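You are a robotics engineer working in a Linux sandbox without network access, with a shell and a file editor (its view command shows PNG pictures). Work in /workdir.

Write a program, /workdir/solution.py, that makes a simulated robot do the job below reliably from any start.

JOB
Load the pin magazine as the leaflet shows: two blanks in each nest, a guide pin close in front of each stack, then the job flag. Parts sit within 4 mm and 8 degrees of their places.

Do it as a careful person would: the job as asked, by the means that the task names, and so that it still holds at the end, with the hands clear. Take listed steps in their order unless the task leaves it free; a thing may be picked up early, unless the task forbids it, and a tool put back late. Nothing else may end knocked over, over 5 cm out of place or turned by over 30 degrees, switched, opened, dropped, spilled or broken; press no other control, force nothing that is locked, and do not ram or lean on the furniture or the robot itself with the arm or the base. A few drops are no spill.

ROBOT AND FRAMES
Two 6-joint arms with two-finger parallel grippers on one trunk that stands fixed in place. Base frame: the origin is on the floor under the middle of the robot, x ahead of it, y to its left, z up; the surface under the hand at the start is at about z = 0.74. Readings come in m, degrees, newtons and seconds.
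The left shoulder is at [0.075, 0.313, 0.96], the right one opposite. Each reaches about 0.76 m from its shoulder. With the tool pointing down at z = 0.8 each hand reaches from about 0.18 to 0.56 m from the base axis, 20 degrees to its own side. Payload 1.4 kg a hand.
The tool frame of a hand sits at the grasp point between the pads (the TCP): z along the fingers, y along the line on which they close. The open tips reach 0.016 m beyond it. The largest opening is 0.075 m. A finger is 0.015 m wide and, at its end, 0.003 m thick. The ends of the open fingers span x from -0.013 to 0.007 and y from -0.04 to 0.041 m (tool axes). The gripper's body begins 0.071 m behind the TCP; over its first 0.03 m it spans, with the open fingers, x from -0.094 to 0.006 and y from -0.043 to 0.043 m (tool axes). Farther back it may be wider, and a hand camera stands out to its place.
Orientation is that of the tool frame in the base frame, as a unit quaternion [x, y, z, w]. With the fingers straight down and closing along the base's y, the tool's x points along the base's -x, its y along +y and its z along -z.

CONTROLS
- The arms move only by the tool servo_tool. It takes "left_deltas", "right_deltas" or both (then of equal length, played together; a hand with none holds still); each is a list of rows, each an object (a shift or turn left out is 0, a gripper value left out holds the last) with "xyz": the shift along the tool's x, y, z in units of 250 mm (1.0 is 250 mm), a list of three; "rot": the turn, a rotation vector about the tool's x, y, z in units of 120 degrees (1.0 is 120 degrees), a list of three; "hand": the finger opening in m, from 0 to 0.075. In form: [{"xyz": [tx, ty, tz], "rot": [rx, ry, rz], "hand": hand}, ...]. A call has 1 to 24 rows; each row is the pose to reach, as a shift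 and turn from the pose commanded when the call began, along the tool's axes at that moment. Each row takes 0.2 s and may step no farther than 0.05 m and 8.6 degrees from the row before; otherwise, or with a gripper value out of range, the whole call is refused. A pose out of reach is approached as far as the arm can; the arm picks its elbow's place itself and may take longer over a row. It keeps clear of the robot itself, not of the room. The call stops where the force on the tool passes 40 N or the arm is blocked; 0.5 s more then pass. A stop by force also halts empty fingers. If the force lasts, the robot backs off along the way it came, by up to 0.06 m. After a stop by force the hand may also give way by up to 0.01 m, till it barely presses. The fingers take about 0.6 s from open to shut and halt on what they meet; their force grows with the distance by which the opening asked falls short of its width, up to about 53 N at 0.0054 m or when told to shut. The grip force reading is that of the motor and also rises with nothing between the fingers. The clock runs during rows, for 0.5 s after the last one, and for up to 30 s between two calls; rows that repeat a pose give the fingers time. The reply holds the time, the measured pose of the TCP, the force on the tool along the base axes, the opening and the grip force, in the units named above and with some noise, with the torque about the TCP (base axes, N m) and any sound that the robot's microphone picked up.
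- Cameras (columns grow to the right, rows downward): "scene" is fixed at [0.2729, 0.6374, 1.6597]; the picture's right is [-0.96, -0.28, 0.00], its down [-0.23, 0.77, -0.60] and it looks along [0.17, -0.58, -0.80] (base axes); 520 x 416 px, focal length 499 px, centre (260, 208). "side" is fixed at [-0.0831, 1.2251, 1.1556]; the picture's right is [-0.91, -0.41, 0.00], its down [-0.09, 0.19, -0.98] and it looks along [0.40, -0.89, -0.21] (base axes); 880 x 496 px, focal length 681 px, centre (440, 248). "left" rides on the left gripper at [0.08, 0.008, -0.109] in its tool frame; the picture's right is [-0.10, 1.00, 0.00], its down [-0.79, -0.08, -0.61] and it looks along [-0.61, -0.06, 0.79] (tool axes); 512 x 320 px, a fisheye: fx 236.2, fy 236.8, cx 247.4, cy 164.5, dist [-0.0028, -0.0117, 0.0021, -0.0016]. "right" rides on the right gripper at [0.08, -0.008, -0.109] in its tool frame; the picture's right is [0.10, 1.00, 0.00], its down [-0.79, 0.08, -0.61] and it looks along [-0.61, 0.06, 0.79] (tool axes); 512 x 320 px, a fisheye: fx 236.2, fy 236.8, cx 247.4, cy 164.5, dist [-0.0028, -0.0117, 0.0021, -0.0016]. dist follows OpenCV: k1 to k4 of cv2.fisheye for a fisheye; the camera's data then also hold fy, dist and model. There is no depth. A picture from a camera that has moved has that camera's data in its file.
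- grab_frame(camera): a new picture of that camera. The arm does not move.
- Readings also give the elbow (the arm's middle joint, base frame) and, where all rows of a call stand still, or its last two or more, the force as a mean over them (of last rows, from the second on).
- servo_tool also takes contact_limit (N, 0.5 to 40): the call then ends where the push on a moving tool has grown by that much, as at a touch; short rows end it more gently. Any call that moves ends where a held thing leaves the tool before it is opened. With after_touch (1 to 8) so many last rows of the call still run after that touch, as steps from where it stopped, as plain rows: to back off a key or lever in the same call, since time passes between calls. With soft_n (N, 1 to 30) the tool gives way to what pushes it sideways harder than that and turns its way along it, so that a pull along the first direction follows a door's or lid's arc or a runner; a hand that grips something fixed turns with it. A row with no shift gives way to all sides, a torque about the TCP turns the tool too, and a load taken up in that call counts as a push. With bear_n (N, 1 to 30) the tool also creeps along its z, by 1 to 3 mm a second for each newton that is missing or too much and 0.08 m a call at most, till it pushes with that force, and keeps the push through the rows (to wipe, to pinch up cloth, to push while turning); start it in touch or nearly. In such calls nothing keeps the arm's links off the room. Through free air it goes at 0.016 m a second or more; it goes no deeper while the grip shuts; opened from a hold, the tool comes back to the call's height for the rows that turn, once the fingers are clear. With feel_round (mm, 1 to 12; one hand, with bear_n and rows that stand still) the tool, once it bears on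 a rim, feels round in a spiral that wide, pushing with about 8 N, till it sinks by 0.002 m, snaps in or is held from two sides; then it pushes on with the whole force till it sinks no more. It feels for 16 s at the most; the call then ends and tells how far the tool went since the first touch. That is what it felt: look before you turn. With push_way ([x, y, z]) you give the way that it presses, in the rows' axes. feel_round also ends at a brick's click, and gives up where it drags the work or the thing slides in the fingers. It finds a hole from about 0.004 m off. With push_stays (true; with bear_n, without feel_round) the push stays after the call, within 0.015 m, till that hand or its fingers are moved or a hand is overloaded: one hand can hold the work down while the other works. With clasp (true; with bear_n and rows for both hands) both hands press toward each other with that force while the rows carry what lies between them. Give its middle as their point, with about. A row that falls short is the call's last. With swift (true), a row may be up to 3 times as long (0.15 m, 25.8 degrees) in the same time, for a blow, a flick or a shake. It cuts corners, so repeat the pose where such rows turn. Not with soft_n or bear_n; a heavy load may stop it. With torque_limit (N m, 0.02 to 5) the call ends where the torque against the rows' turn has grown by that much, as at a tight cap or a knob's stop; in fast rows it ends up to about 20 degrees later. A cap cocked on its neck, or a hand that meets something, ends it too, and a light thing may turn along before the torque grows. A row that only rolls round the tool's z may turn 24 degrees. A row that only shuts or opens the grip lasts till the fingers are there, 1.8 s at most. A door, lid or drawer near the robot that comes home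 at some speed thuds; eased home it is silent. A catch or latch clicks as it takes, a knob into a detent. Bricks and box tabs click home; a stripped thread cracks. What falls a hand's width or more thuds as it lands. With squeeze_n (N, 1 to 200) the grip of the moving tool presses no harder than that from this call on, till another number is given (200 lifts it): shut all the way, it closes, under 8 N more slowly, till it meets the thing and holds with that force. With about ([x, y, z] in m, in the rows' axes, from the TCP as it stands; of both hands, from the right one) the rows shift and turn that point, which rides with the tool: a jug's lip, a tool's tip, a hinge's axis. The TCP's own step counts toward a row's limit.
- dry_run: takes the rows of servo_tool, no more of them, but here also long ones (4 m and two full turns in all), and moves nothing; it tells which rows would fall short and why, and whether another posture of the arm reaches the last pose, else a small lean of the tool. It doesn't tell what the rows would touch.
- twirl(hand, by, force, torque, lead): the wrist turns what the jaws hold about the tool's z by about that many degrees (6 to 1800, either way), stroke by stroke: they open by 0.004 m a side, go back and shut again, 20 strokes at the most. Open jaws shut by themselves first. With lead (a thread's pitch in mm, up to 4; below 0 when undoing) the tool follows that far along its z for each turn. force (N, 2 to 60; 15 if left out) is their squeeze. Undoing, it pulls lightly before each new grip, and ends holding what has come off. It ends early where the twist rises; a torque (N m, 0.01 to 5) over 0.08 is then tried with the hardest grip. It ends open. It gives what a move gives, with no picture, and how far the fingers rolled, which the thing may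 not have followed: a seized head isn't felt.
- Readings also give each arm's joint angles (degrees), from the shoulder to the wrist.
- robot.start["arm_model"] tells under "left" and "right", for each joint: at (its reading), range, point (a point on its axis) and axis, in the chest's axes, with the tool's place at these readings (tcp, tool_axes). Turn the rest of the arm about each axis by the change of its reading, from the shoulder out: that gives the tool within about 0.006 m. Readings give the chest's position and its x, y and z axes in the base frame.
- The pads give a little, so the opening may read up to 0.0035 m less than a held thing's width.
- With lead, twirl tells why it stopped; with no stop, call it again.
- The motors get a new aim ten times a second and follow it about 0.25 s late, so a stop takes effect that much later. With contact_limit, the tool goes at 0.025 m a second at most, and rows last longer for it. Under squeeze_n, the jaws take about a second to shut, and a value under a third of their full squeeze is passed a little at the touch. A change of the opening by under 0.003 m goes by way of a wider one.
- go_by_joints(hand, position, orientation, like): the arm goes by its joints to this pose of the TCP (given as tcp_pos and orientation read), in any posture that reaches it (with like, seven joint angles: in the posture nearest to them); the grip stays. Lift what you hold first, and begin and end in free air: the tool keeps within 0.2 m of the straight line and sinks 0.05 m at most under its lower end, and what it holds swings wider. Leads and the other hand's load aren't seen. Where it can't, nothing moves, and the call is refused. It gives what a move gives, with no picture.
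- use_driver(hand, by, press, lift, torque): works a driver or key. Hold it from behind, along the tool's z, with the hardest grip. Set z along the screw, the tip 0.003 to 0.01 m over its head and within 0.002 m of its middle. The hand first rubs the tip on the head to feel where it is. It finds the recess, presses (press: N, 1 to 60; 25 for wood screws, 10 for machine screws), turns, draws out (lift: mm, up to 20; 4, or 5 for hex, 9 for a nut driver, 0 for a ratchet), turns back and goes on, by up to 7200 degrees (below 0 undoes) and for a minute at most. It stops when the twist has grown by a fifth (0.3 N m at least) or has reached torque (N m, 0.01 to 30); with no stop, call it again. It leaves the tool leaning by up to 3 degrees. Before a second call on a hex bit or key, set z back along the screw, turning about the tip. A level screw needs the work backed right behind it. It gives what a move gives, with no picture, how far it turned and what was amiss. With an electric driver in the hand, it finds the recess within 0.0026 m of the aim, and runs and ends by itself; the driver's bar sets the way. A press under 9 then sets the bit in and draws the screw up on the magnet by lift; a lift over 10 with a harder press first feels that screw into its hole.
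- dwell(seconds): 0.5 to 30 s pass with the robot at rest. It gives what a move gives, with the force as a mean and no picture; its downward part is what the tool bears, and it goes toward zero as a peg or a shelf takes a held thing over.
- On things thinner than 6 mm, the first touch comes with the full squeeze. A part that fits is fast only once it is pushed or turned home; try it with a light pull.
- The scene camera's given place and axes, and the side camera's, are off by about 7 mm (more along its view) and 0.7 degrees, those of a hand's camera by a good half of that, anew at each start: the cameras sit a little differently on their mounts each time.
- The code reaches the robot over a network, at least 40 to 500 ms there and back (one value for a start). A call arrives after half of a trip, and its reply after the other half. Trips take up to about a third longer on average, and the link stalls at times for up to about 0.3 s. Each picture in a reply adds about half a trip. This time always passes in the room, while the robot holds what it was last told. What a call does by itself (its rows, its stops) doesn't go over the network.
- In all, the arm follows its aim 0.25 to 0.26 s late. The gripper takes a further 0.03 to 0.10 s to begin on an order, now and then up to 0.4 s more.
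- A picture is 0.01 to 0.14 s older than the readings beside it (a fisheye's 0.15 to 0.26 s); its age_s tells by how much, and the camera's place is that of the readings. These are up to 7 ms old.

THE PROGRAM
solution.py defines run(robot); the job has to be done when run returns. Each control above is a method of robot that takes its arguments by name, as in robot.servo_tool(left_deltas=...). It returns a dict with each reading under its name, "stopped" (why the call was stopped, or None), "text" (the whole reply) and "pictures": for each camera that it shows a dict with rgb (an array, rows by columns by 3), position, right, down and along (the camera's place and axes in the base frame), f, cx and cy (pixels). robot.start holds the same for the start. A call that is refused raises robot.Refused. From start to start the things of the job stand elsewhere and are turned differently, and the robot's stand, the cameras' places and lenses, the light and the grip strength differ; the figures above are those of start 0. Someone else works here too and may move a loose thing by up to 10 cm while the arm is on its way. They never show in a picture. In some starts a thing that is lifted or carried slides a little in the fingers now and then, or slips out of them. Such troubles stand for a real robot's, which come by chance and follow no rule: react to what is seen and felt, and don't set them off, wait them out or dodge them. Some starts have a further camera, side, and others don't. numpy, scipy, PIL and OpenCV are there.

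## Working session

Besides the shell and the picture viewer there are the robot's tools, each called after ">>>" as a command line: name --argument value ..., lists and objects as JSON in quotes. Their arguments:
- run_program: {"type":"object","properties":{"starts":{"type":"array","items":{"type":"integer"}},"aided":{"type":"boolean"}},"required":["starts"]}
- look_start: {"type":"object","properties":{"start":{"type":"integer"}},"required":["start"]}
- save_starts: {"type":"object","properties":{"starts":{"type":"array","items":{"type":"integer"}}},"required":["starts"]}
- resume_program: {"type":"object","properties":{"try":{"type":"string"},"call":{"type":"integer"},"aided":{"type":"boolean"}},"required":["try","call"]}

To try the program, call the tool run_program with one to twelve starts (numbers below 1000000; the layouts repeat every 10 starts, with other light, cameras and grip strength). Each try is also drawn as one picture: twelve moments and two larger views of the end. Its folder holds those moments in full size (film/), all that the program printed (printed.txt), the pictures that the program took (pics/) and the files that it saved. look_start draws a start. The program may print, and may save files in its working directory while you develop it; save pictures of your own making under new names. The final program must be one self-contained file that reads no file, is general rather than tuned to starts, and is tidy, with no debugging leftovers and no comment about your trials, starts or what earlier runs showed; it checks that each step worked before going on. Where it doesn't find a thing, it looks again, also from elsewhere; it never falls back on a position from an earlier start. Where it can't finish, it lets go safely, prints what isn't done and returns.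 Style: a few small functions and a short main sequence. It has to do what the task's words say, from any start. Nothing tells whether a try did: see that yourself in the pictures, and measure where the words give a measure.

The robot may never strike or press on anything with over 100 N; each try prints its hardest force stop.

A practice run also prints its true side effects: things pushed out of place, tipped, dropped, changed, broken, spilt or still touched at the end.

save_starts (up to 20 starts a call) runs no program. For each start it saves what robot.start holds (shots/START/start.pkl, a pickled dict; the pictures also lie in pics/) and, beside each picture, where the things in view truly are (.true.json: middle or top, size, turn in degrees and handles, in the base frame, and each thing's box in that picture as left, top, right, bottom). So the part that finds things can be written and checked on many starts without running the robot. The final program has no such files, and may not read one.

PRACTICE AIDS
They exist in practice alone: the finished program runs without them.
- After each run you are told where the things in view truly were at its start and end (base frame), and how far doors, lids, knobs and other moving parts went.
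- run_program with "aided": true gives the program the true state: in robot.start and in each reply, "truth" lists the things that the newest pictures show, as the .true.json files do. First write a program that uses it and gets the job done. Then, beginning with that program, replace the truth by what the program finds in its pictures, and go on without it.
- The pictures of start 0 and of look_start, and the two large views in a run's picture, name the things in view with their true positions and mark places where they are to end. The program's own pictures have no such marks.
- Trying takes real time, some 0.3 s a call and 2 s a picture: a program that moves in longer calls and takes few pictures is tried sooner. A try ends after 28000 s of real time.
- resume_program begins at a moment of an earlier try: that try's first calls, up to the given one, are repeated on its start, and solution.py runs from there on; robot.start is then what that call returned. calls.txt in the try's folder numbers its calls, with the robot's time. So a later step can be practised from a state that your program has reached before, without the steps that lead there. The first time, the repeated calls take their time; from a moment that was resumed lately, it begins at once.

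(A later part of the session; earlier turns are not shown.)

```bash
cd /workdir && cat src/2_vision.py
```

```text
# ---------------------------------------------------------------- estimation

class Belief:
    """Mean and covariance of everything that is uncertain, in slots of six numbers."""

    def __init__(self):
        self.mean, self.cov = np.zeros(0), np.zeros((0, 0))
        self.random = np.random.default_rng(0)
        self.jitter = self.add(np.zeros(6))

    def add(self, sigma):
        slot = np.arange(6) + len(self.mean)
        self.mean, self.cov = np.pad(self.mean, (0, 6)), np.pad(self.cov, (0, 6))
        self.widen(slot, sigma)
        return slot

    def widen(self, slot, sigma):
        self.cov[slot, slot] += np.square(sigma)

    def forget(self, slot, sigma, keep=0.0):
        self.mean[slot] *= keep
        self.cov[slot] *= keep
        self.cov[:, slot] *= keep
        self.widen(slot, sigma * np.sqrt(1 - keep ** 2))

    def error(self, slot):
        return pose_of(*self.mean[slot])

    def slope(self, pose_now, slots):
        """How the pose that pose_now() gives moves, in its own axes, with each number."""
        back, poses, slots = inv(pose_now()), [], slots[self.cov[slots, slots] > 0]
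        for i in slots:
            self.mean[i] += 1e-5
            poses.append(pose_now())
            self.mean[i] -= 1e-5
        slope = np.zeros((6, len(self.mean)))
        slope[:, slots] = twist_of(back @ np.array(poses)).T / 1e-5
        return slope


class Body:
    """A thing that rides on a parent: another thing, an arm or nothing. Its error is in the parent's axes;
    in a hand it turns about the pads, and z runs along the thing."""

    def __init__(self, belief, shape, parent=None, home=np.eye(4), sigma=np.zeros(6)):
        self.belief, self.shape, self.slot = belief, shape, belief.add(sigma)
        self.parent, self.home, self.misses, self.patches = parent, home, 0, []

    def put(self, parent, home, sigma):
        self.parent, self.home, self.misses = parent, home, 0
        self.belief.forget(self.slot, sigma)

    def lose(self):
        """Count it as missing, but remember where it last was."""
        if isinstance(self.parent, Arm):
            self.parent.load = 0
        self.put(None, self.pose, 0)
        self.patches = []

    @property
    def was_seen(self):
        return self.pose[2, 3] > 0

    @property
    def local(self):
        if isinstance(self.parent, Arm):
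            pivot = frame(PAD, np.arctan2(self.home[0, 2], self.home[2, 2]) * Y)
            return pivot @ self.belief.error(self.slot) @ inv(pivot) @ self.home
        local = self.belief.error(self.slot) @ self.home
        local[:3, 3] = place_of(self.home) + self.belief.mean[self.slot[:3]]
        return local

    @property
    def pose(self):
        return self.parent.pose @ self.local if self.parent else self.local

    @property
    def slots(self):
        return np.r_[self.slot, self.parent.slots] if self.parent else self.slot


def camera_pose(picture):
    axes = np.column_stack([picture["right"], picture["down"], picture["along"]])
    return frame(picture["position"], turn_of(axes))


class View:
    """A picture with the camera (a Body) that took it."""

    def __init__(self, picture, camera, opening=None):
        self.camera, self.opening = camera, opening
        self.focal = np.array([picture["f"], picture.get("fy", picture["f"])])
        self.centre = np.array([picture["cx"], picture["cy"]])
        self.fisheye = np.r_[picture["dist"][::-1], 1] if picture.get("model") == "fisheye" else None
        self.image = cv2.GaussianBlur(np.float32(picture["rgb"]), (0, 0), 0.7)
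        self.blurs = {}
        rows, columns = np.indices(self.image.shape[:2])
        blind = np.pad(np.zeros_like(rows[4:-4, 4:-4], bool), 4, constant_values=True)
        if self.fisheye is not None:
            blind |= np.hypot(columns - self.centre[0], rows - self.centre[1]) > 1.04 * self.focal[0]
        self.in_frame = np.float32(~blind)
        self.beside_hand = self.in_frame if opening is None else self.in_frame * ~self.hand_mask()

    def hand_mask(self):
        mask = np.zeros(self.image.shape[:2], np.uint8)
        for points in (finger_points(self.opening, 1), finger_points(self.opening, -1), palm_points(self.opening)):
            for piece in (points[points[:, 2] > -0.021], points[points[:, 2] < -0.019]):
                if len(piece):
                    pixels = self.project(apply(inv(self.camera.local), piece))
                    cv2.fillConvexPoly(mask, cv2.convexHull(np.int32(pixels)), 1)
        return cv2.dilate(mask, np.ones((7, 7))) > 0

    def project(self, points):
        """Pixels of points that are given in the camera's axes."""
        if self.fisheye is None:
            return points[..., :2] / np.maximum(points[..., 2:], MM) * self.focal + self.centre
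        angle = np.minimum(np.arctan2(norm(points[..., :2], axis=-1, keepdims=True), points[..., 2:]), 1.6)
        return unit(points[..., :2]) * angle * np.polyval(self.fisheye, angle ** 2) * self.focal + self.centre

    def pixels(self, points):
        return self.project(apply(inv(self.camera.pose), points))

    def shows_plainly(self, places):
        """Whether places on the ground are seen steeply enough, and by a hand from near enough."""
        rays = place_of(self.camera.pose) - places
        return (unit(rays)[..., 2] > 0.22) & (norm(rays, axis=-1) < (np.inf if self.opening is None else 0.45))

    @cached_property
    def colours(self):
        return colour_maps(self)

    def blurred(self, sigma):
        if sigma not in self.blurs:
            self.blurs[sigma] = cv2.GaussianBlur(self.image, (0, 0), sigma)
        return self.blurs[sigma]


def sample(image, pixels, how=cv2.INTER_LINEAR):
    grid = np.float32(pixels.reshape(-1, *pixels.shape[-2:]))
    found = cv2.remap(image, grid, None, how, borderMode=cv2.BORDER_REPLICATE)
    return found.reshape(pixels.shape[:-1] + image.shape[2:])


def contrast(outside, inside, polarity):
    change = outside - inside
    light, hue = change.mean(-1), 1.5 * (change[..., 0] - change[..., 2])
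    return np.where(polarity == 0, np.hypot(light, hue), polarity * light)


def edge_geometry(view, pose, outline):
    """Pixels and outward normals of an outline, and how far each moves outward with the pose."""
    points = outline[:, :3]
    pixels = view.project(apply(pose, points))
    flow = np.stack([view.project(apply(pose, points + 1e-5 * axis)) - pixels for axis in np.eye(3)], -1) / 1e-5
    tangent, outward = (np.einsum("nij,nj->ni", flow, outline[:, i:i + 3]) for i in (3, 6))
    normals = unit(tangent[:, ::-1] * [-1, 1])
    normals *= np.where((normals * outward).sum(1) < 0, -1, 1)[:, None]
    along = np.einsum("ni,nij->nj", normals, flow)
    return pixels, normals, np.column_stack([along, np.cross(points, along)])


def nearest_edges(view, pixels, normals, polarity, reach):
    """Distance to the likeliest edge along each normal, and its strength from 0 to 1."""
    steps = np.arange(-reach - 1, reach + 1.1, 0.5)
    colours = sample(view.image, pixels[:, None] + normals[:, None] * steps[:, None], cv2.INTER_CUBIC)
    slope = contrast(colours[:, 2:], colours[:, :-2], polarity[:, None]) / (colours.mean((1, 2))[:, None] + 20)
    before, here, after, steps = slope[:, :-2], slope[:, 1:-1], slope[:, 2:], steps[2:-2]
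    peaks = np.where((here >= before) & (here > after) & (here > 0.02), here, 0)
    best = np.arange(len(pixels)), (np.sqrt(peaks) * np.exp(-(steps / reach) ** 2)).argmax(1)
    between = 0.25 * (before - after)[best] / np.minimum((before - 2 * here + after)[best], -1e-6)
    strength = np.clip((peaks[best] - 0.02) / 0.04, 0, 1)
    return np.where(strength > 0, steps[best[1]] + between, 0), strength


def rough_match(view, pose, outline, cov, random):
    """The small move of the pose, drawn from cov, that best lays the outline on the picture."""
    outline = outline[::1 + len(outline) // 120]
    _, normals, slope = edge_geometry(view, pose, outline)
    doubt = np.sqrt(np.einsum("ni,ij,nj->n", slope, cov, slope).mean())
    root, middle, scatter = np.linalg.cholesky(cov), np.zeros(6), 2.5 * np.eye(6)
    for turn, gap in enumerate(np.geomspace(np.clip(doubt / 2, 1.5, 6), 1.5, 9 if doubt > 4 else 4)):
        draws = random.multivariate_normal(middle, scatter, 300 if turn or doubt < 4 else 2500)
        moves = draws @ root.T
        pixels = view.project(apply(pose @ frame(moves[:, :3], moves[:, 3:]), outline[:, :3]))
        outside, inside = (sample(view.blurred(round(gap) / 2), pixels + way * gap * normals) for way in (1, -1))
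        edge = np.tanh(5 * contrast(outside, inside, outline[:, 9]) / ((outside + inside).mean(-1) + 40))
        score = (edge * sample(view.in_frame, pixels)).sum(1) - 0.3 * (draws ** 2).sum(1)
        best = draws[np.argsort(-score)[:25]]
        middle, scatter = best.mean(0), 1.3 * np.cov(best.T) + 1e-3 * np.eye(6)
    return root @ middle


def pin_rise(view, pin):
    """How much higher than believed the smooth shank of a held pin ends above the fingertips; 0 if unseen."""
    solid, eye = PIN.solids[0], place_of(inv(pin.pose) @ view.camera.pose)
    heights = apply(inv(pin.local), TIP_CORNERS)[:, 2].min() + np.arange(2, 42, 0.5) * MM
    across = solid.half[0] * heading(bearing(eye) + np.linspace(-0.6, 0.6, 7))
    pixels = view.pixels(apply(pin.pose, across + np.outer(heights, UP)[:, None]))
    shades = np.log(sample(view.image, pixels).mean(-1) + 20)
    change = abs(shades[2:] - shades[:-2]).mean(1)
    DBG.cands.append(change)  #D
    ends = np.flatnonzero((change[:-1] > 0.075) & (change[:-1] > change[1:]))
    return heights[ends[0] + 1] - solid.height + solid.chamfer[1] if len(ends) else 0.0


def match(view, body, outline_now, least, off=np.inf):
    """The share of an outline that fits the picture; from the least share on, it corrects the belief."""
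    belief = body.belief

    def seen_pose():
        return inv(view.camera.pose) @ body.pose @ belief.error(belief.jitter)

    outline = outline_now()
    if len(outline) < 10:
        return 0.0
    belief.forget(belief.jitter, spread(norm(place_of(seen_pose())) + 0.05, 0.05))
    prior, slots = belief.mean.copy(), np.r_[view.camera.slots, body.slots, belief.jitter]
    slope = belief.slope(seen_pose, slots)
    cov = slope @ belief.cov @ slope.T
    ray = unit(place_of(inv(seen_pose())))
    across = np.pad(np.eye(3) - np.outer(ray, ray), (0, 3))
    move = rough_match(view, seen_pose(), outline, inv(inv(cov) + across / off ** 2), belief.random)
    belief.mean += belief.cov @ slope.T @ np.linalg.solve(cov, move)
    for reach in (5, 4, 3, 2.5, 2, 2):
        if reach in (5, 3):
            outline, slope = outline_now(), belief.slope(seen_pose, slots)
            cross = belief.cov @ slope.T
            cov = np.pad(slope @ cross, (0, 1)) + np.diag([0] * 6 + [0.2 ** 2])  # the last: blur's bias
        if len(outline) < 10:
            belief.mean = prior
            return 0.0
        pixels, normals, rows = edge_geometry(view, seen_pose(), outline)
        gaps, strength = nearest_edges(view, pixels, normals, outline[:, 9], reach)
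        wanted, misses = gaps + rows @ slope @ (belief.mean - prior), gaps
        rows = np.column_stack([rows, np.ones(len(rows))])
        for _ in range(3):
            weighted = rows.T * strength / (1 + (misses / (0.35 * reach)) ** 2) ** 2
            gain = np.linalg.solve(np.eye(7) + weighted @ rows @ cov, weighted)
            misses = wanted - rows @ cov @ gain @ wanted
        belief.mean = prior + cross @ (gain @ wanted)[:6]
    share = np.mean((strength > 0.25) & (abs(misses) < 1))
    surprise = np.sqrt((gain @ wanted) @ cov @ (gain @ wanted))
    DBG.match(view, body, pixels, normals, gaps, strength, misses, share, surprise, least)  #D
    share *= surprise < 8
    if share < least:
        belief.mean = prior
        return share
    belief.cov -= cross @ (gain @ rows)[:6, :6] @ cross.T
    belief.cov = (belief.cov + belief.cov.T) / 2
    return share


# ---------------------------------------------------------------- finding things on the table

CELL = 3 * MM
PLAN = np.stack(np.meshgrid(np.arange(0.2, 0.95, CELL), np.arange(-0.75, 0.75, CELL), TABLE, indexing="ij"),
                -1)[:, :, 0]
IN_REACH = np.hypot(PLAN[..., 0] - 0.06, abs(PLAN[..., 1]) - 0.3) < 0.79


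def ramp(value, start, end):
    return np.clip((value - start) / (end - start), 0, 1)


def colour_maps(view):
    """How much each pixel looks like each material, judged against the table's colour."""
    pixels = view.pixels(PLAN[25:170:4, 80:-80:4])
    colours = sample(view.image, pixels)[sample(view.beside_hand, pixels) > 0.5]
    brown = colours[colours[:, 0] > 1.12 * colours[:, 2]]
    table = np.median(brown, 0) if len(brown) else view.image.mean((0, 1))
    red, green, blue = np.moveaxis(np.log((view.image + 8) / (table + 8)), 2, 0)
    cool = blue - red
    grey = ramp(cool, 0.08, 0.2) * ramp(cool, 0.8, 0.65)
    return {"metal": np.maximum(grey * ramp(red, -0.6, -0.35), ramp(blue, 0.35, 0.5) * ramp(red, 0, 0.1)),
            "black": np.maximum(grey * ramp(red, -0.1, -0.35), ramp(red, -0.7, -1) * ramp(cool, 0.8, 0.65)),
            "blue": ramp(cool, 0.6, 0.8),
            "yellow": ramp(2 * green - red - blue, 0.12, 0.32),
            "table": ramp(abs(cool), 0.2, 0.08) * ramp(red, -0.9, -0.6)}


def stencil(solid, yaw, margin):
    """The solid's footprint, grown by margin, on cells of the plan."""
    count = int((norm(solid.half) + 0.02) / CELL)
    steps = np.arange(-count, count + 1) * CELL
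    points = apply(frame(turn=-yaw * UP), lattice(steps, steps, [0.5]))
    inside = solid_distance(solid._replace(height=1.0), points) < margin
    return np.float32(inside.reshape(len(steps), -1))


def candidates(view, ground, wanted, solid, count):
    """Scores and poses on the ground, best first, where the solid's footprint has the wanted colour."""
    floors = [view.pixels(ground + z * UP) for z in (0.15 * solid.height, solid.height)]
    low, top = (sample(wanted, pixels) for pixels in floors)
    filled = 0.35 * low + 0.65 * top if solid.is_round else np.minimum(low, top)
    plain = (0.4 * view.colours["table"] + 0.6 * (1 - wanted)) * view.beside_hand
    free = np.maximum(*(sample(plain, pixels) for pixels in floors))
    yaws = [0] if solid.is_round else np.arange(0, 180, 3) * DEG
    scores = []
    for yaw in yaws:
        inside, ring = stencil(solid, yaw, 0), stencil(solid, yaw, 12 * MM) - stencil(solid, yaw, 3 * MM)
        scores.append(cv2.filter2D(filled, -1, inside / inside.sum()) * cv2.filter2D(free, -1, ring / ring.sum()))
    score = np.max(scores, 0) * view.shows_plainly(ground) * IN_REACH
    yaw, found = np.take(yaws, np.argmax(scores, 0)), []
    while len(found) < count and score.max() > 0.3:
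        best = np.unravel_index(score.argmax(), score.shape)
        found.append((score[best], frame(ground[best], yaw[best] * UP)))
        score[norm(PLAN - PLAN[best], axis=2) < max(2 * solid.half.min(), 0.035)] = 0
    return found
< truncated lines 309-338 >
...hing.shape) else spread((2, 2, 1), 2)
    return spread((4, 4, 0), (0, 0, 2 * (not thing.shape.solids[-1].is_round)))


class Scene:
    """The things on the table, and what the cameras tell about them."""

    def __init__(self, robot):
        self.robot, self.belief = robot, Belief()
        self.cameras = {name: Body(self.belief, None, None, camera_pose(picture), spread(7, 0.6))
                        for name, picture in sorted(robot.start["pictures"].items()) if name in ("scene", "side")}
        self.table, self.magazine, self.rack = (Body(self.belief, shape) for shape in (None, MAGAZINE, RACK))
        self.things = [self.magazine, self.rack] + [Body(self.belief, shape) for shape in 4 * [LARGE, SMALL]]
        for shape, place in zip(4 * [PIN] + [FLAG], RACK_HOLES):
            self.things.append(Body(self.belief, shape, self.rack, frame(place), spread((0.4, 0.4, 0), 0.5)))
        self.seats = seats_of(self.magazine)
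        self.arms = [Arm(self, side) for side in ("left", "right")]

    @property
    def missing(self):
        return [body for body in self.things if not body.parent]

    @property
    def bodies(self):
        missing = self.missing
        return [body for body in self.things if body.parent and body.parent not in missing]

    def fixed_view(self, name):
        return View(self.robot.grab_frame(camera=name)["pictures"][name], self.cameras[name])

    def outline(self, view, body):
        """The edges of a body that the view should show, and their share of all its edges."""
        pose, eye = body.pose, place_of(view.camera.pose)
        own_eye = apply(inv(pose), eye[None])[0]
        step = np.clip(3 * norm(own_eye) / view.focal[0], 1.5 * MM, 5 * MM)
        pieces = [(solid, rod_outline(solid, own_eye, step, int(is_blank(body.shape) and is_lying(pose)))
                   if solid.is_round else box_outline(solid, own_eye, 1.5 * step, int(body.shape is MAGAZINE)))
                  for solid in body.shape.solids]
        if len(body.shape.holes):
            pieces.append((body.shape.solids[0], holes_outline(body.shape.holes, step)))
        rows = np.vstack([piece for _, piece in pieces])
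        owners = np.concatenate([np.full(len(piece), id(solid)) for solid, piece in pieces])
        points = apply(pose, rows[:, :3])
        pixels = view.pixels(points)
        seen = sample(view.beside_hand, pixels) > 0.5
        if view.opening is not None:
            in_tool = apply(inv(view.camera.parent.pose), points)
            between = (abs(in_tool[:, 1]) < view.opening / 2 + 3 * MM) & (norm(in_tool, axis=1) < 0.045)
            seen |= between & (sample(view.in_frame, pixels) > 0.5)
        for other in self.bodies:
            local = apply(inv(other.pose), np.vstack([eye, points]))
            for solid in other.shape.solids:
                seen &= ~solid_hides(solid, local[0], local[1:]) | ((owners == id(solid)) & (other is body))
        return rows[seen], seen.mean()

    def sight(self, view, body, least=0.6, off=np.inf):
        """Find a body near where it is believed to be; gives the share of its outline that fits."""
        return match(view, body, lambda: self.outline(view, body)[0], least, off)

    def adopt(self, view, body, guesses, least):
        """Move a body to the best fitting of some (parent, pose) guesses, if any fits."""
        belief, shares = self.belief, []
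        for parent, pose in guesses:
            before = belief.mean.copy(), belief.cov.copy(), body.parent, body.home, body.misses
            doubt = 1 + min(body.misses, 1) if body.parent else 2 if parent is self.table else 1
            body.parent = parent
            body.put(parent, pose, doubt * looseness(body, pose))
            edges, in_view = self.outline(view, body)
            shows = in_view > 0.4 and len(edges) >= 18
            shares.append(self.sight(view, body, least, np.inf if before[2] else 3.5 * MM) if shows else 0)
            if shares[-1] == max(shares):
                best = belief.mean, belief.cov, body.parent, body.home, body.misses
            belief.mean, belief.cov, body.parent, body.home, body.misses = before
        if max(shares, default=0) >= least:
            belief.mean, belief.cov, body.parent, body.home, body.misses = best
        return max(shares, default=0) >= least

    def track(self, view, body, loose, plain=0.5):
        """Sight a body, also a little aside if it is loose; None if too little of it would show.
        It counts as a miss if a plain share of it should show and does not."""
        if body.shape is PIN and body.parent is view.camera.parent and abs(rise := pin_rise(view, body)) > 1.5 * MM:
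            DBG.line.append(f"RISE{rise * 1e3:.1f}")  #D
            body.home = body.home @ frame(rise * UP)
            self.belief.widen(body.slot, spread(UP, 0))
        edges, in_view = self.outline(view, body)
        if len(edges) < 14:
            return None
        if body.shape is PIN and is_lying(body.pose):  # its flanks then mirror the ground
            return bool(sample(view.colours["metal"], view.pixels(apply(body.pose, shape_points(PIN)))).mean() > 0.15)
        share = self.sight(view, body, 0.8 if loose else 0.6)
        found = share >= 0.6
        if loose and share < 0.8:
            found = (self.adopt(view, body, [(body.parent, resting(body))], max(share + 0.15, 0.7))
                     or found and self.sight(view, body) >= 0.6)
        body.misses = 0 if found else body.misses + (in_view > plain and share < 0.45)
        return bool(found)

    def ground(self, points):
        """The places on the table, the magazine's plate or the rack that lie under some points."""
        ground = level(points) + TABLE * UP
        for body in (self.magazine, self.rack):
            plate = body.shape.solids[0]
            on_plate = (abs(apply(inv(body.pose), ground)[..., :2]) < plate.half).all(-1)
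            ground[on_plate & bool(body.parent), 2] += plate.foot[2] + plate.height
        return ground

    def unhidden(self, view):
        """The pixels that belong neither to the hand nor to a known part or pin."""
        mask = np.uint8(view.beside_hand)
        for body in self.bodies:
            for solid in body.shape.solids[body in (self.magazine, self.rack):]:
                pixels = view.pixels(apply(body.pose, solid_points(solid)))
                cv2.fillConvexPoly(mask, cv2.convexHull(np.int32(pixels.round())), 0)
        return mask > 0

    def spots(self, view, shape, count):
        wanted = view.colours[shape.material] * self.unhidden(view)
        return candidates(view, self.ground(PLAN), wanted, shape.solids[0], count)

    def patches(self, view, part):
        """Patches of a lost part's colour and about its size, not far from where it last was."""
        unhidden, ground, shape = self.unhidden(view), self.ground(PLAN), part.shape
        mask = np.uint8(view.colours[shape.material] * unhidden > 0.5)
        mask = cv2.morphologyEx(mask, cv2.MORPH_OPEN, cv2.getStructuringElement(cv2.MORPH_ELLIPSE, (5, 5)))
        labels = np.uint16(cv2.connectedComponents(mask)[1])
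        over = sample(labels, view.pixels(ground + shape.solids[0].half[0] * UP), cv2.INTER_NEAREST)
        near = (norm(PLAN - place_of(part.pose), axis=2) < 0.35) & view.shows_plainly(ground)
        return [Patch(view, labels == label, unhidden, ground[over == label].mean(0))
                for label in np.unique(over[near]) if 45 < (over == label).sum() < 600]

    def toppled(self, shape, patches, yaw):
        """Evolve from a yaw the pose in which a fallen part best fills some patches and rests on both halves."""
        points = apply(laid_down(shape), shape_points(shape, 24 // len(shape.solids))[::3])
        poses = np.array([frame(patches[-1].place, yaw * UP)] * 30)
        for scale in np.geomspace(1, 0.02, 16):
            moves = self.belief.random.normal(0, scale * spread((10, 10, 0), (45, 15, 25)), (15, len(poses), 6))
            poses = (poses @ frame(moves[..., :3], moves[..., 3:])).reshape(-1, 4, 4)
            clouds = apply(poses, points)
            gaps = [half.min(1) for half in np.split((clouds - self.ground(clouds))[..., 2], 2, 1)]
            poses = shifted(poses, -np.outer(np.minimum(*gaps), UP))
            misfit = np.mean([patch.misfit(apply(poses, points)) for patch in patches], 0) + 3 * np.ptp(gaps, 0)
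            poses = poses[np.argsort(misfit)[:12]]
        DBG.line.append(f"<{len(patches)}:{misfit.min():.3f}>")  #D
        return misfit.min(), poses[0] @ laid_down(shape)

    def find_magazine(self, view):
        """Its nests look alike, so it is also tried a nest farther either way."""
        ways = [frame(along * (NESTS[1] - NESTS[0]) * MM * X, half * np.pi * UP)
                for along, half in product((-1, 0, 1), (0, 1))]
        spots = self.spots(view, MAGAZINE, 2)
        self.adopt(view, self.magazine, [(self.table, pose @ way) for (_, pose), way in product(spots, ways)], 0.72)

    def find_rack(self, view):
        """Its ends are told apart by the flag, or else by the way it stood before."""
        yellow = cv2.GaussianBlur(view.colours["yellow"], (0, 0), 2)
        head = RACK_HOLES[-1] + lattice((-10, 0, 10), [0], (42, 52, 67)) * MM

        def likelihood(pose):
            return sample(yellow, view.pixels(apply(pose, head))).mean() + 0.02 * pose[:2, 0] @ self.rack.home[:2, 0]

        guesses = [(self.table, max(pose, pose @ frame(turn=np.pi * UP), key=likelihood))
                   for _, pose in self.spots(view, RACK, 2)]
        self.adopt(view, self.rack, guesses, 0.72)

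    def find_blanks(self, view):
        """A blank stands, unless it was lost nearby."""
        spots = [(score, shape, pose) for shape in (LARGE, SMALL) if any(body.shape is shape for body in self.missing)
                 for score, pose in self.spots(view, shape, 14)]
        for _, shape, pose in sorted(spots, key=lambda spot: -spot[0]):
            wanted = {body: norm(place_of(body.pose - pose)) for body in self.missing if body.shape is shape}
            if wanted and self.is_free(Seat("", shape, self.table, pose)):
                yaws = range(0, 180, 20) if view.opening is not None and min(wanted.values()) < 0.3 else []
                poses = [pose @ frame(turn=yaw * DEG * UP) @ laid_down(shape) for yaw in yaws] + [pose]
                self.adopt(view, min(wanted, key=wanted.get), product([self.table], poses), 0.75)

    def find_lost(self, view, part):
        """A lost part may sit in a seat or stand right below where it last was; a pin or flag may have toppled."""
        below = self.ground(place_of(part.pose)[None])[0]
        seats = [(seat.parent, seat.pose) for seat in self.seats + self.hole_seats(part.shape)
                 if norm(level(place_of(seat.parent.pose @ seat.pose) - below)) < 0.03
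                 and seat.shape is part.shape and self.is_free(seat)]
        if norm(below - place_of(view.camera.pose)) < 0.4 and not self.adopt(view, part, seats, 0.75):
            self.adopt(view, part, [(self.table, frame(below))], 0.8)
        earlier = list(part.patches)
        for patch in [] if part.parent or is_blank(part.shape) else self.patches(view, part):
            part.patches.append(patch)
            same = [other for other in earlier if norm(other.place - patch.place) < 0.035][-2:]
            fits = [self.toppled(part.shape, same + [patch], yaw * DEG) for yaw in range(0, 360, 60) if same]
            misfit, pose = min(fits, key=lambda fit: fit[0], default=(1, None))
            if misfit < 0.11:
                part.put(self.table, pose, spread((2, 2, 1), 2))
                return

    def survey(self, view):
        """Look in a view for the things that are missing."""
        before = self.missing  #D
        if not self.magazine.parent:
            self.find_magazine(view)
        if not self.rack.parent:
            self.find_rack(view)
        self.find_blanks(view)
        for part in self.missing:
            if part.shape.tip_heights and part.was_seen:
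                self.find_lost(view, part)
        [DBG("FOUND", body.shape.name, DBG.true(self, body)) for body in before if body.parent]  #D

    def hole_seats(self, shape):
        """All ways for a pin or the flag to stand in a hole."""
        holes = [(self.rack, place) for place in RACK_HOLES]
        holes += [(self.magazine, level(hole) + HOLE_FLOOR * MM * UP) for hole in MAGAZINE.holes]
        quarters = range(0 if is_blank(shape) else 4 if shape is FLAG else 1)
        return [Seat("a free hole", shape, parent, frame(place, quarter * np.pi / 2 * UP))
                for (parent, place), quarter in product(holes, quarters)]

    def is_free(self, seat, skip=(), room=-2 * MM):
        """Whether the seat is known, with some room round the middle of a part that would sit there."""
        solid = seat.shape.solids[0]
        middle = apply(seat.parent.pose @ seat.pose, (0.5 if is_blank(seat.shape) else 0.8) * solid.height * UP[None])
        skip = [*skip, self.rack] + [body for body in self.bodies if isinstance(body.parent, Arm)]
        least = min(solid.half[0], solid.height / 2) + room
        return seat.parent not in self.missing and self.distance(middle, skip)[0] > least

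    def occupant(self, seat):
        """The part that stands at or near a seat, and how far it is off as a share of what is allowed."""
        for body in self.bodies if seat.parent.parent else []:
            off = inv(seat.parent.pose @ seat.pose) @ body.pose
            near = norm(place_of(off)) < 0.02 and not is_lying(off)
            if body.shape is seat.shape and near and not isinstance(body.parent, Arm):
                turn = abs(wrapped(2 * bearing(off[:3, 0]))) / 2 * (body.shape is FLAG)
                return body, max(norm(place_of(off) / (4, 3.3, 16)) / MM, turn / (8 * DEG))
        return None, np.inf

    def distance(self, points, skip=(), enough=0.02):
        """From each point to the nearest thing or the robot's beam, up to a distance that is enough."""
        nearest = np.minimum(solid_distance(BEAM, points), enough)
        for body in self.bodies:
            if body not in skip:
                local = apply(inv(body.pose), points)
                for solid in body.shape.solids:
                    near = np.flatnonzero(abs(local[:, 0] - solid.foot[0]) < solid.half[0] + enough)
                    near = near[abs(local[near, 1] - solid.foot[1]) < solid.half[1] + enough]
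                    nearest[near] = np.minimum(nearest[near], solid_distance(solid, local[near]))
        return nearest

    def clearance(self, poses, points, skip=()):
        """For each pose, the room between points that ride on it and the things or the table."""
        cloud = apply(poses, points)
        room = np.minimum(cloud[..., 2] - TABLE, 0.02)
        low = (cloud[..., 2] < TABLE + 0.125) | (cloud[..., 0] < 0.21)
        room[low] = np.minimum(room[low], self.distance(cloud[low], skip))
        return room.min(-1)
```

```bash
cd /workdir && export OMP_NUM_THREADS=1 OPENBLAS_NUM_THREADS=1; python ov.py 031_start78 204,210,212,222
```

```text
(no output)
```

View /workdir/v/a.png

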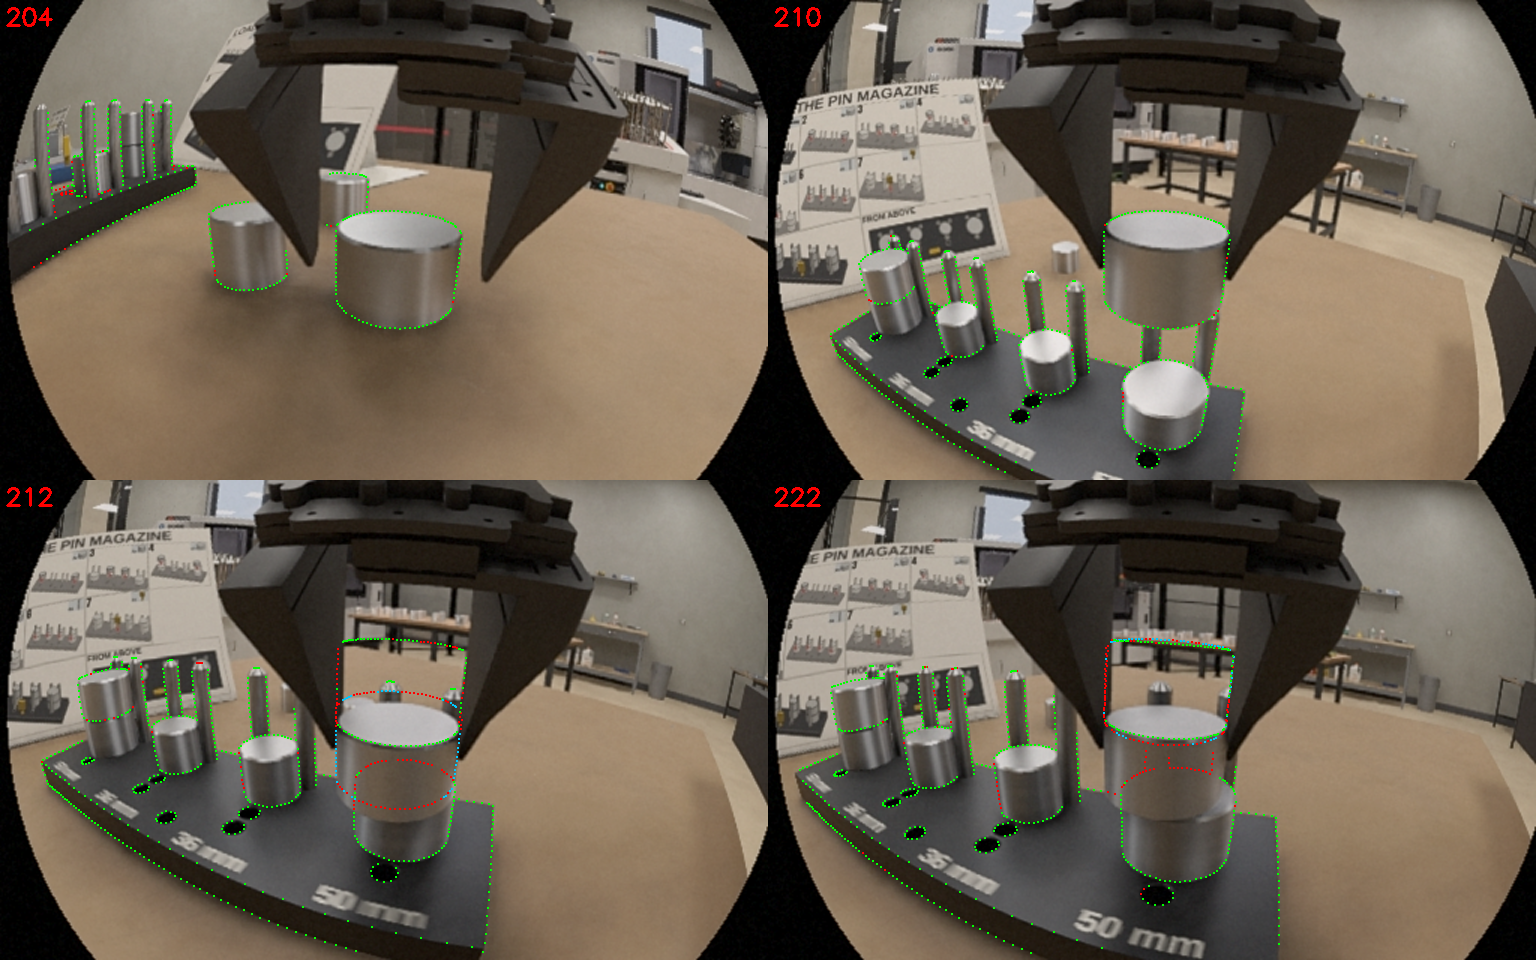

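```bash
cd /workdir && sed -n 303,342p src/2_vision.py; cat dev.py | head -40; cat rp.py; cat ts.py
```

```text
    yaw, found = np.take(yaws, np.argmax(scores, 0)), []
    while len(found) < count and score.max() > 0.3:
        best = np.unravel_index(score.argmax(), score.shape)
        found.append((score[best], frame(ground[best], yaw[best] * UP)))
        score[norm(PLAN - PLAN[best], axis=2) < max(2 * solid.half.min(), 0.035)] = 0
    return found


class Patch:
    """A patch in a picture that may be a fallen part, and the place on the ground that lies behind it."""

    def __init__(self, view, mask, unhidden, place):
        self.view, self.to_camera, self.place = view, inv(view.camera.pose), place
        self.outside = cv2.distanceTransform(np.uint8(unhidden & ~mask), cv2.DIST_L2, 3)
        self.inside, self.size = np.argwhere(mask.T)[::1 + mask.sum() // 50], np.sqrt(mask.sum())

    def misfit(self, clouds):
        """How far each cloud of points strays beyond the patch and leaves it unfilled, as a share of its size."""
        pixels = self.view.project(apply(self.to_camera, clouds))
        unfilled = cdist(pixels.reshape(-1, 2), self.inside).reshape(*pixels.shape[:2], -1).min(1)
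        return (sample(self.outside, pixels).mean(1) + unfilled.mean(1)) / self.size


def resting(body):
    """Where on its parent a body is to be sought: a hole keeps it in place."""
    return body.home if in_hole(body) and body.shape is PIN else body.local


def looseness(thing, pose):
    """How far a body, or a part at a seat, may be from a pose on its parent."""
    if isinstance(thing.parent, Arm):
        return spread((1, 0.4, 1), (0.5, 1, 0.5)) if thing.shape is PIN else spread((2, 0.4, 6), (0.5, 5, 0.5))
    if in_hole(thing):
        return spread((0.4, 0.4, 0), (1.2, 1.2, 4 * (thing.shape is FLAG)))
    if is_lying(pose):
        return spread((4, 4, 0), (0, 0, 5)) if is_blank(thing.shape) else spread((2, 2, 1), 2)
    return spread((4, 4, 0), (0, 0, 2 * (not thing.shape.solids[-1].is_round)))


class Scene:
"""Load the pin magazine: eight blanks, four guide pins and the job flag, in the leaflet's order.

The arms read their own poses only roughly, so one Kalman filter estimates the errors of arms and
cameras together with the places of all things, from their outlines in the pictures. Grips are
chosen by search: reach is short, and the hand has little room between the pins.
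"""
from collections import Counter, namedtuple
from functools import cached_property, lru_cache
from itertools import product

import cv2
import numpy as np
from numpy.linalg import inv, norm
from scipy.spatial.distance import cdist
from scipy.spatial.transform import Rotation

MM = 0.001
DEG = np.pi / 180
TABLE = 0.74
X, Y, UP = np.eye(3)


class Setback(Exception):
    """A step did not work out; the message tells what was seen or felt."""


# ---------------------------------------------------------------- poses

def frame(shift=(0, 0, 0), turn=(0, 0, 0)):
    """Poses (4 x 4) from shifts and rotation vectors."""
    shift, turn = np.broadcast_arrays(np.asarray(shift, float), np.asarray(turn, float))
    pose = np.zeros(shift.shape[:-1] + (4, 4))
    turns = Rotation.from_rotvec(turn.reshape(-1, 3).copy()).as_matrix()
    pose[..., :3, :3] = turns.reshape(shift.shape + (3,))
    pose[..., :3, 3] = shift
    pose[..., 3, 3] = 1
    return pose


def turn_of(pose):
import pickle,glob
class Replay:
    class Refused(Exception): pass
    def __init__(s,name):
        s.d=sorted(glob.glob(f'/workdir/runs/*{name}'))[-1]; s.start,s.log=pickle.load(open(s.d+'/rec.pkl','rb')); s.i=0; s.stop=len(s.log)
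    def __getattr__(s,n):
        def f(**k):
            if s.i>=s.stop: raise KeyboardInterrupt
            m,kk,a=s.log[s.i]; s.i+=1
            if m!=n or k.keys()!=kk.keys(): raise KeyboardInterrupt(f'diverged at {s.i}')
            return a
        return f
from dev import *
import pickle,json,sys,time
class R:
    def grab_frame(s,camera): return s.start
cam=sys.argv[2] if len(sys.argv)>2 else 'scene'
DBG.keep=True; type(DBG).__call__=lambda *a:0; ims=[]
for s in eval(sys.argv[1]):
    r=R(); r.start=pickle.load(open(f'shots/{s}/start.pkl','rb')); sc=Scene(r); t0=time.time(); DBG.n=s; DBG.line=[]; DBG.cands=[]
    if cam not in sc.cameras: continue
    th=json.load(open(f'shots/{s}/pics/000_{cam}.true.json'))['things']
    v=sc.fixed_view(cam); sc.survey(v); o=[]
    for b in sc.bodies:
        if b.shape is PIN or b.shape is FLAG: continue
        t=min(th,key=lambda t:norm(t['centre'][:2]-b.pose[:2,3])+.03*(b.shape.name not in t['name'])); e=norm(t['centre'][:2]-b.pose[:2,3])
        dy=0 if 'blank' in t['name'] else wrapped(bearing(b.pose[:3,0])-t['yaw']*DEG)/DEG
        if b.shape.name not in t['name'] or e>.045 or abs(dy)>4: o.append(f"{b.shape.name[:3]}->{t['name']} {e*1e3:.0f} {dy:.0f}")
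    if o or sc.missing or len(sys.argv)>3:
        print(s,len(th),[b.shape.name[:2] for b in sc.missing],o,' '.join(x.split('/')[0] for x in DBG.line if x[:2] in('ma','ra') and '!' not in x))
        v.marks=[]
        for t in th:
            b={'pin magazine':sc.magazine,'pin rack':sc.rack}.get(t['name'])
            if b and not b.parent: b.put(sc.table,frame([*t['centre'][:2],TABLE],t['yaw']*DEG*UP),spread((2,2,0),(0,0,1)))
        for b in sc.bodies: sc.sight(v,b,.1)
        c=v.pixels(sc.magazine.pose[None,:3,3])[0]; c=np.clip(c-110,0,np.array(v.image.shape[1::-1])-220).astype(int)*3
        ims.append(cv2.putText(DBG.draw(v,3)[c[1]:c[1]+660,c[0]:c[0]+660].copy(),str(s),(5,25),0,.8,(255,0,0),2))
    DBG.views=[]
if ims: cv2.imwrite('v/a.png',np.hstack(ims[:3])[:,:,::-1])
```

```bash
cd /workdir && cat dbg.py; cat build.py
```

```text
# ---- development harness (never part of the final file)
import pickle as _pk, time as _tm
class _Dbg:
    def __init__(s): s.views=[]; s.quiet=False; s.truth=[]; s.n=0; s.keep=False; s.line=[]; s.cands=[]; s.moves=[]; s.marks={}; s.seen=[]
    def match(s,view,body,pixels,normals,gaps,strength,misses,share,surprise,least):
        name=body.shape.name if getattr(body,'shape',None) else 'fingers'
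        ok=share>=least and surprise<=7
        s.line.append(f"{name[:2]}{'' if ok else '!'}{share:.2f}/{surprise:.1f}/{len(gaps)}")
        s.marks.setdefault(s.n,[]).append((np.float32(pixels+normals*(gaps-misses)[:,None]),(strength>.25)&(abs(misses)<1),ok))
        s.seen.append((s.n,name,inv(view.camera.pose)@body.pose@body.belief.error(body.belief.jitter),share,ok,len(gaps)))
        if s.keep:
            if not hasattr(view,'marks'): view.marks=[]; view.n=s.n; s.views.append(view)
            view.marks.append((pixels+normals*(gaps-misses)[:,None],(strength>.25)&(abs(misses)<1),ok))
    def cand(s,*a): s.cands.append(a)
    def __call__(s,*a):
        if not s.quiet:
            with np.printoptions(precision=1,suppress=True,linewidth=200):
                if s.line: print('      see',' '.join(s.line))
                print(f'[{s.n}]',*a)
        s.line=[]
    def true(s,scene,body):
        "estimate minus truth of a body's middle, in the magazine's axes (mm), and true tilt"
        T=[t for t in s.truth if t['name']==body.shape.name]; m=getattr(s,'mag',None)
        if not T or not m: return ''
        h=max(x.foot[2]+x.height for x in body.shape.solids)/2
        rel=inv(scene.magazine.pose)@body.pose; e=apply(rel,np.array([[0,0,h]]))[0]
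        B=inv(frame([*m['centre'][:2],TABLE],m['yaw']*DEG*UP)); P=apply(B,np.array([t['centre'] for t in T])); i=norm(P-e,axis=1).argmin()
        return f"est {(e*1e3).round(1)} tilt {np.degrees(np.arccos(min(1,rel[2,2]))):.1f} yaw {np.degrees(bearing(rel[:3,0])):.0f} | est-true {((e-P[i])*1e3).round(1)} true tilt {T[i]['tilt']} yaw {T[i]['yaw']-m['yaw']}"
    def draw(s,view,k=2):
        im=cv2.resize(np.uint8(255*np.clip(view.image/255,0,1)**.8),None,fx=k,fy=k,interpolation=cv2.INTER_CUBIC)
        for px,good,ok in view.marks:
            for u,g in zip(px,good):
                u=np.clip((u+.5)*k-.5,-9,9999).round().astype(int); cv2.rectangle(im,tuple(u),tuple(u+(k>1.4)),((0,255,0) if ok else (0,200,255)) if g else (255,0,0),-1)
        if view.opening is not None: im=im[::-1,::-1].copy()
        cv2.putText(im,str(view.n),(5,25),0,.8,(255,0,0),2); return im
DBG=_Dbg()
class Recorder:
    def __init__(s,r):
        s.r=r; s.start=dict(r.start); s.Refused=r.Refused; s.log=[]; s.note(r.start)
        if len(s.start.get('pictures',{}))<3:
            s.start['pictures']={}
            for c in ('left','right','scene'):
                a=r.grab_frame(camera=c); s.note(a); s.start['pictures'].update(a['pictures'])
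            for h in ('left','right'):
                a=r.go_by_joints(hand=h,position=list(s.start[h+'_tcp_pos']),orientation=list(s.start[h+'_orientation']))
    def note(s,a):
        if a.get('truth'):
            DBG.truth=a['truth']
            for t in a['truth']:
                if 'maga' in t['name']: DBG.mag=t
    def __getattr__(s,n):
        def f(**k):
            a=getattr(s.r,n)(**k); s.log.append((n,k,a)); DBG.n+=1; s.note(a)
            odd={x:y for x,y in a.items() if y and not x.startswith(('left_','right_','chest','left joints','right joints')) and x not in('text','time','truth','pictures','taken','stops so far')}
            if odd: DBG('REPLY',odd)
            return a
        return f
    def save(s):
        _pk.dump((s.start,s.log),open('rec.pkl','wb')); _pk.dump((DBG.moves,DBG.marks),open('dbg.pkl','wb')); _pk.dump(DBG.seen,open('seen.pkl','wb')); _pk.dump(DBG.states,open('states.pkl','wb'))
def _named(robot): return dict({k:v for k,v in globals().items() if isinstance(v,Shape) or isinstance(v,type) and v.__module__==Shape.__module__},robot=robot,refused=robot.Refused)
def dump_state(L):
    import io
    ids={id(v):k for k,v in _named(L.scene.robot).items()}; f=io.BytesIO()
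    class P(_pk.Pickler):
        def persistent_id(s,o): return 'patch' if isinstance(o,Patch) else ids.get(id(o))
    P(f).dump((L,DBG.truth,getattr(DBG,'mag',None),DBG.n)); return f.getvalue()
def load_state(data,robot):
    import io
    named=_named(robot)
    class U(_pk.Unpickler):
        def persistent_load(s,k): return named.get(k)
    L,DBG.truth,DBG.mag,DBG.n=U(io.BytesIO(data)).load()
    for b in L.scene.things: b.patches=[]
    L.scene.arms=L.arms
    return L
DBG.states={}
import glob,sys
src=''.join(open(f).read() for f in sorted(glob.glob('/workdir/src/*.py')))
dev=src+'\n'+open('/workdir/dbg.py').read()
open('/workdir/dev.py','w').write(dev)
mode=sys.argv[1] if len(sys.argv)>1 else 'none'
if mode=='final':
    open('/workdir/solution.py','w').write(''.join(l for l in src.splitlines(True) if not l.rstrip().endswith('#D')).rstrip()+'\n')
elif mode!='none':
    extra=open(mode).read() if mode!='dev' else ''
    open('/workdir/solution.py','w').write(dev+extra+'''
_run=run
def run(robot):
    import contextlib,traceback
    r=Recorder(robot); t=_tm.process_time()
    with open('out.txt','w') as f, contextlib.redirect_stdout(f):
        try: _run(r)
        except Exception: print(traceback.format_exc())
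        finally: DBG('cpu',round(_tm.process_time()-t)); r.save()
    print(''.join(l for l in open('out.txt') if not l.startswith(('[','      see')))[-600:])
''')
```

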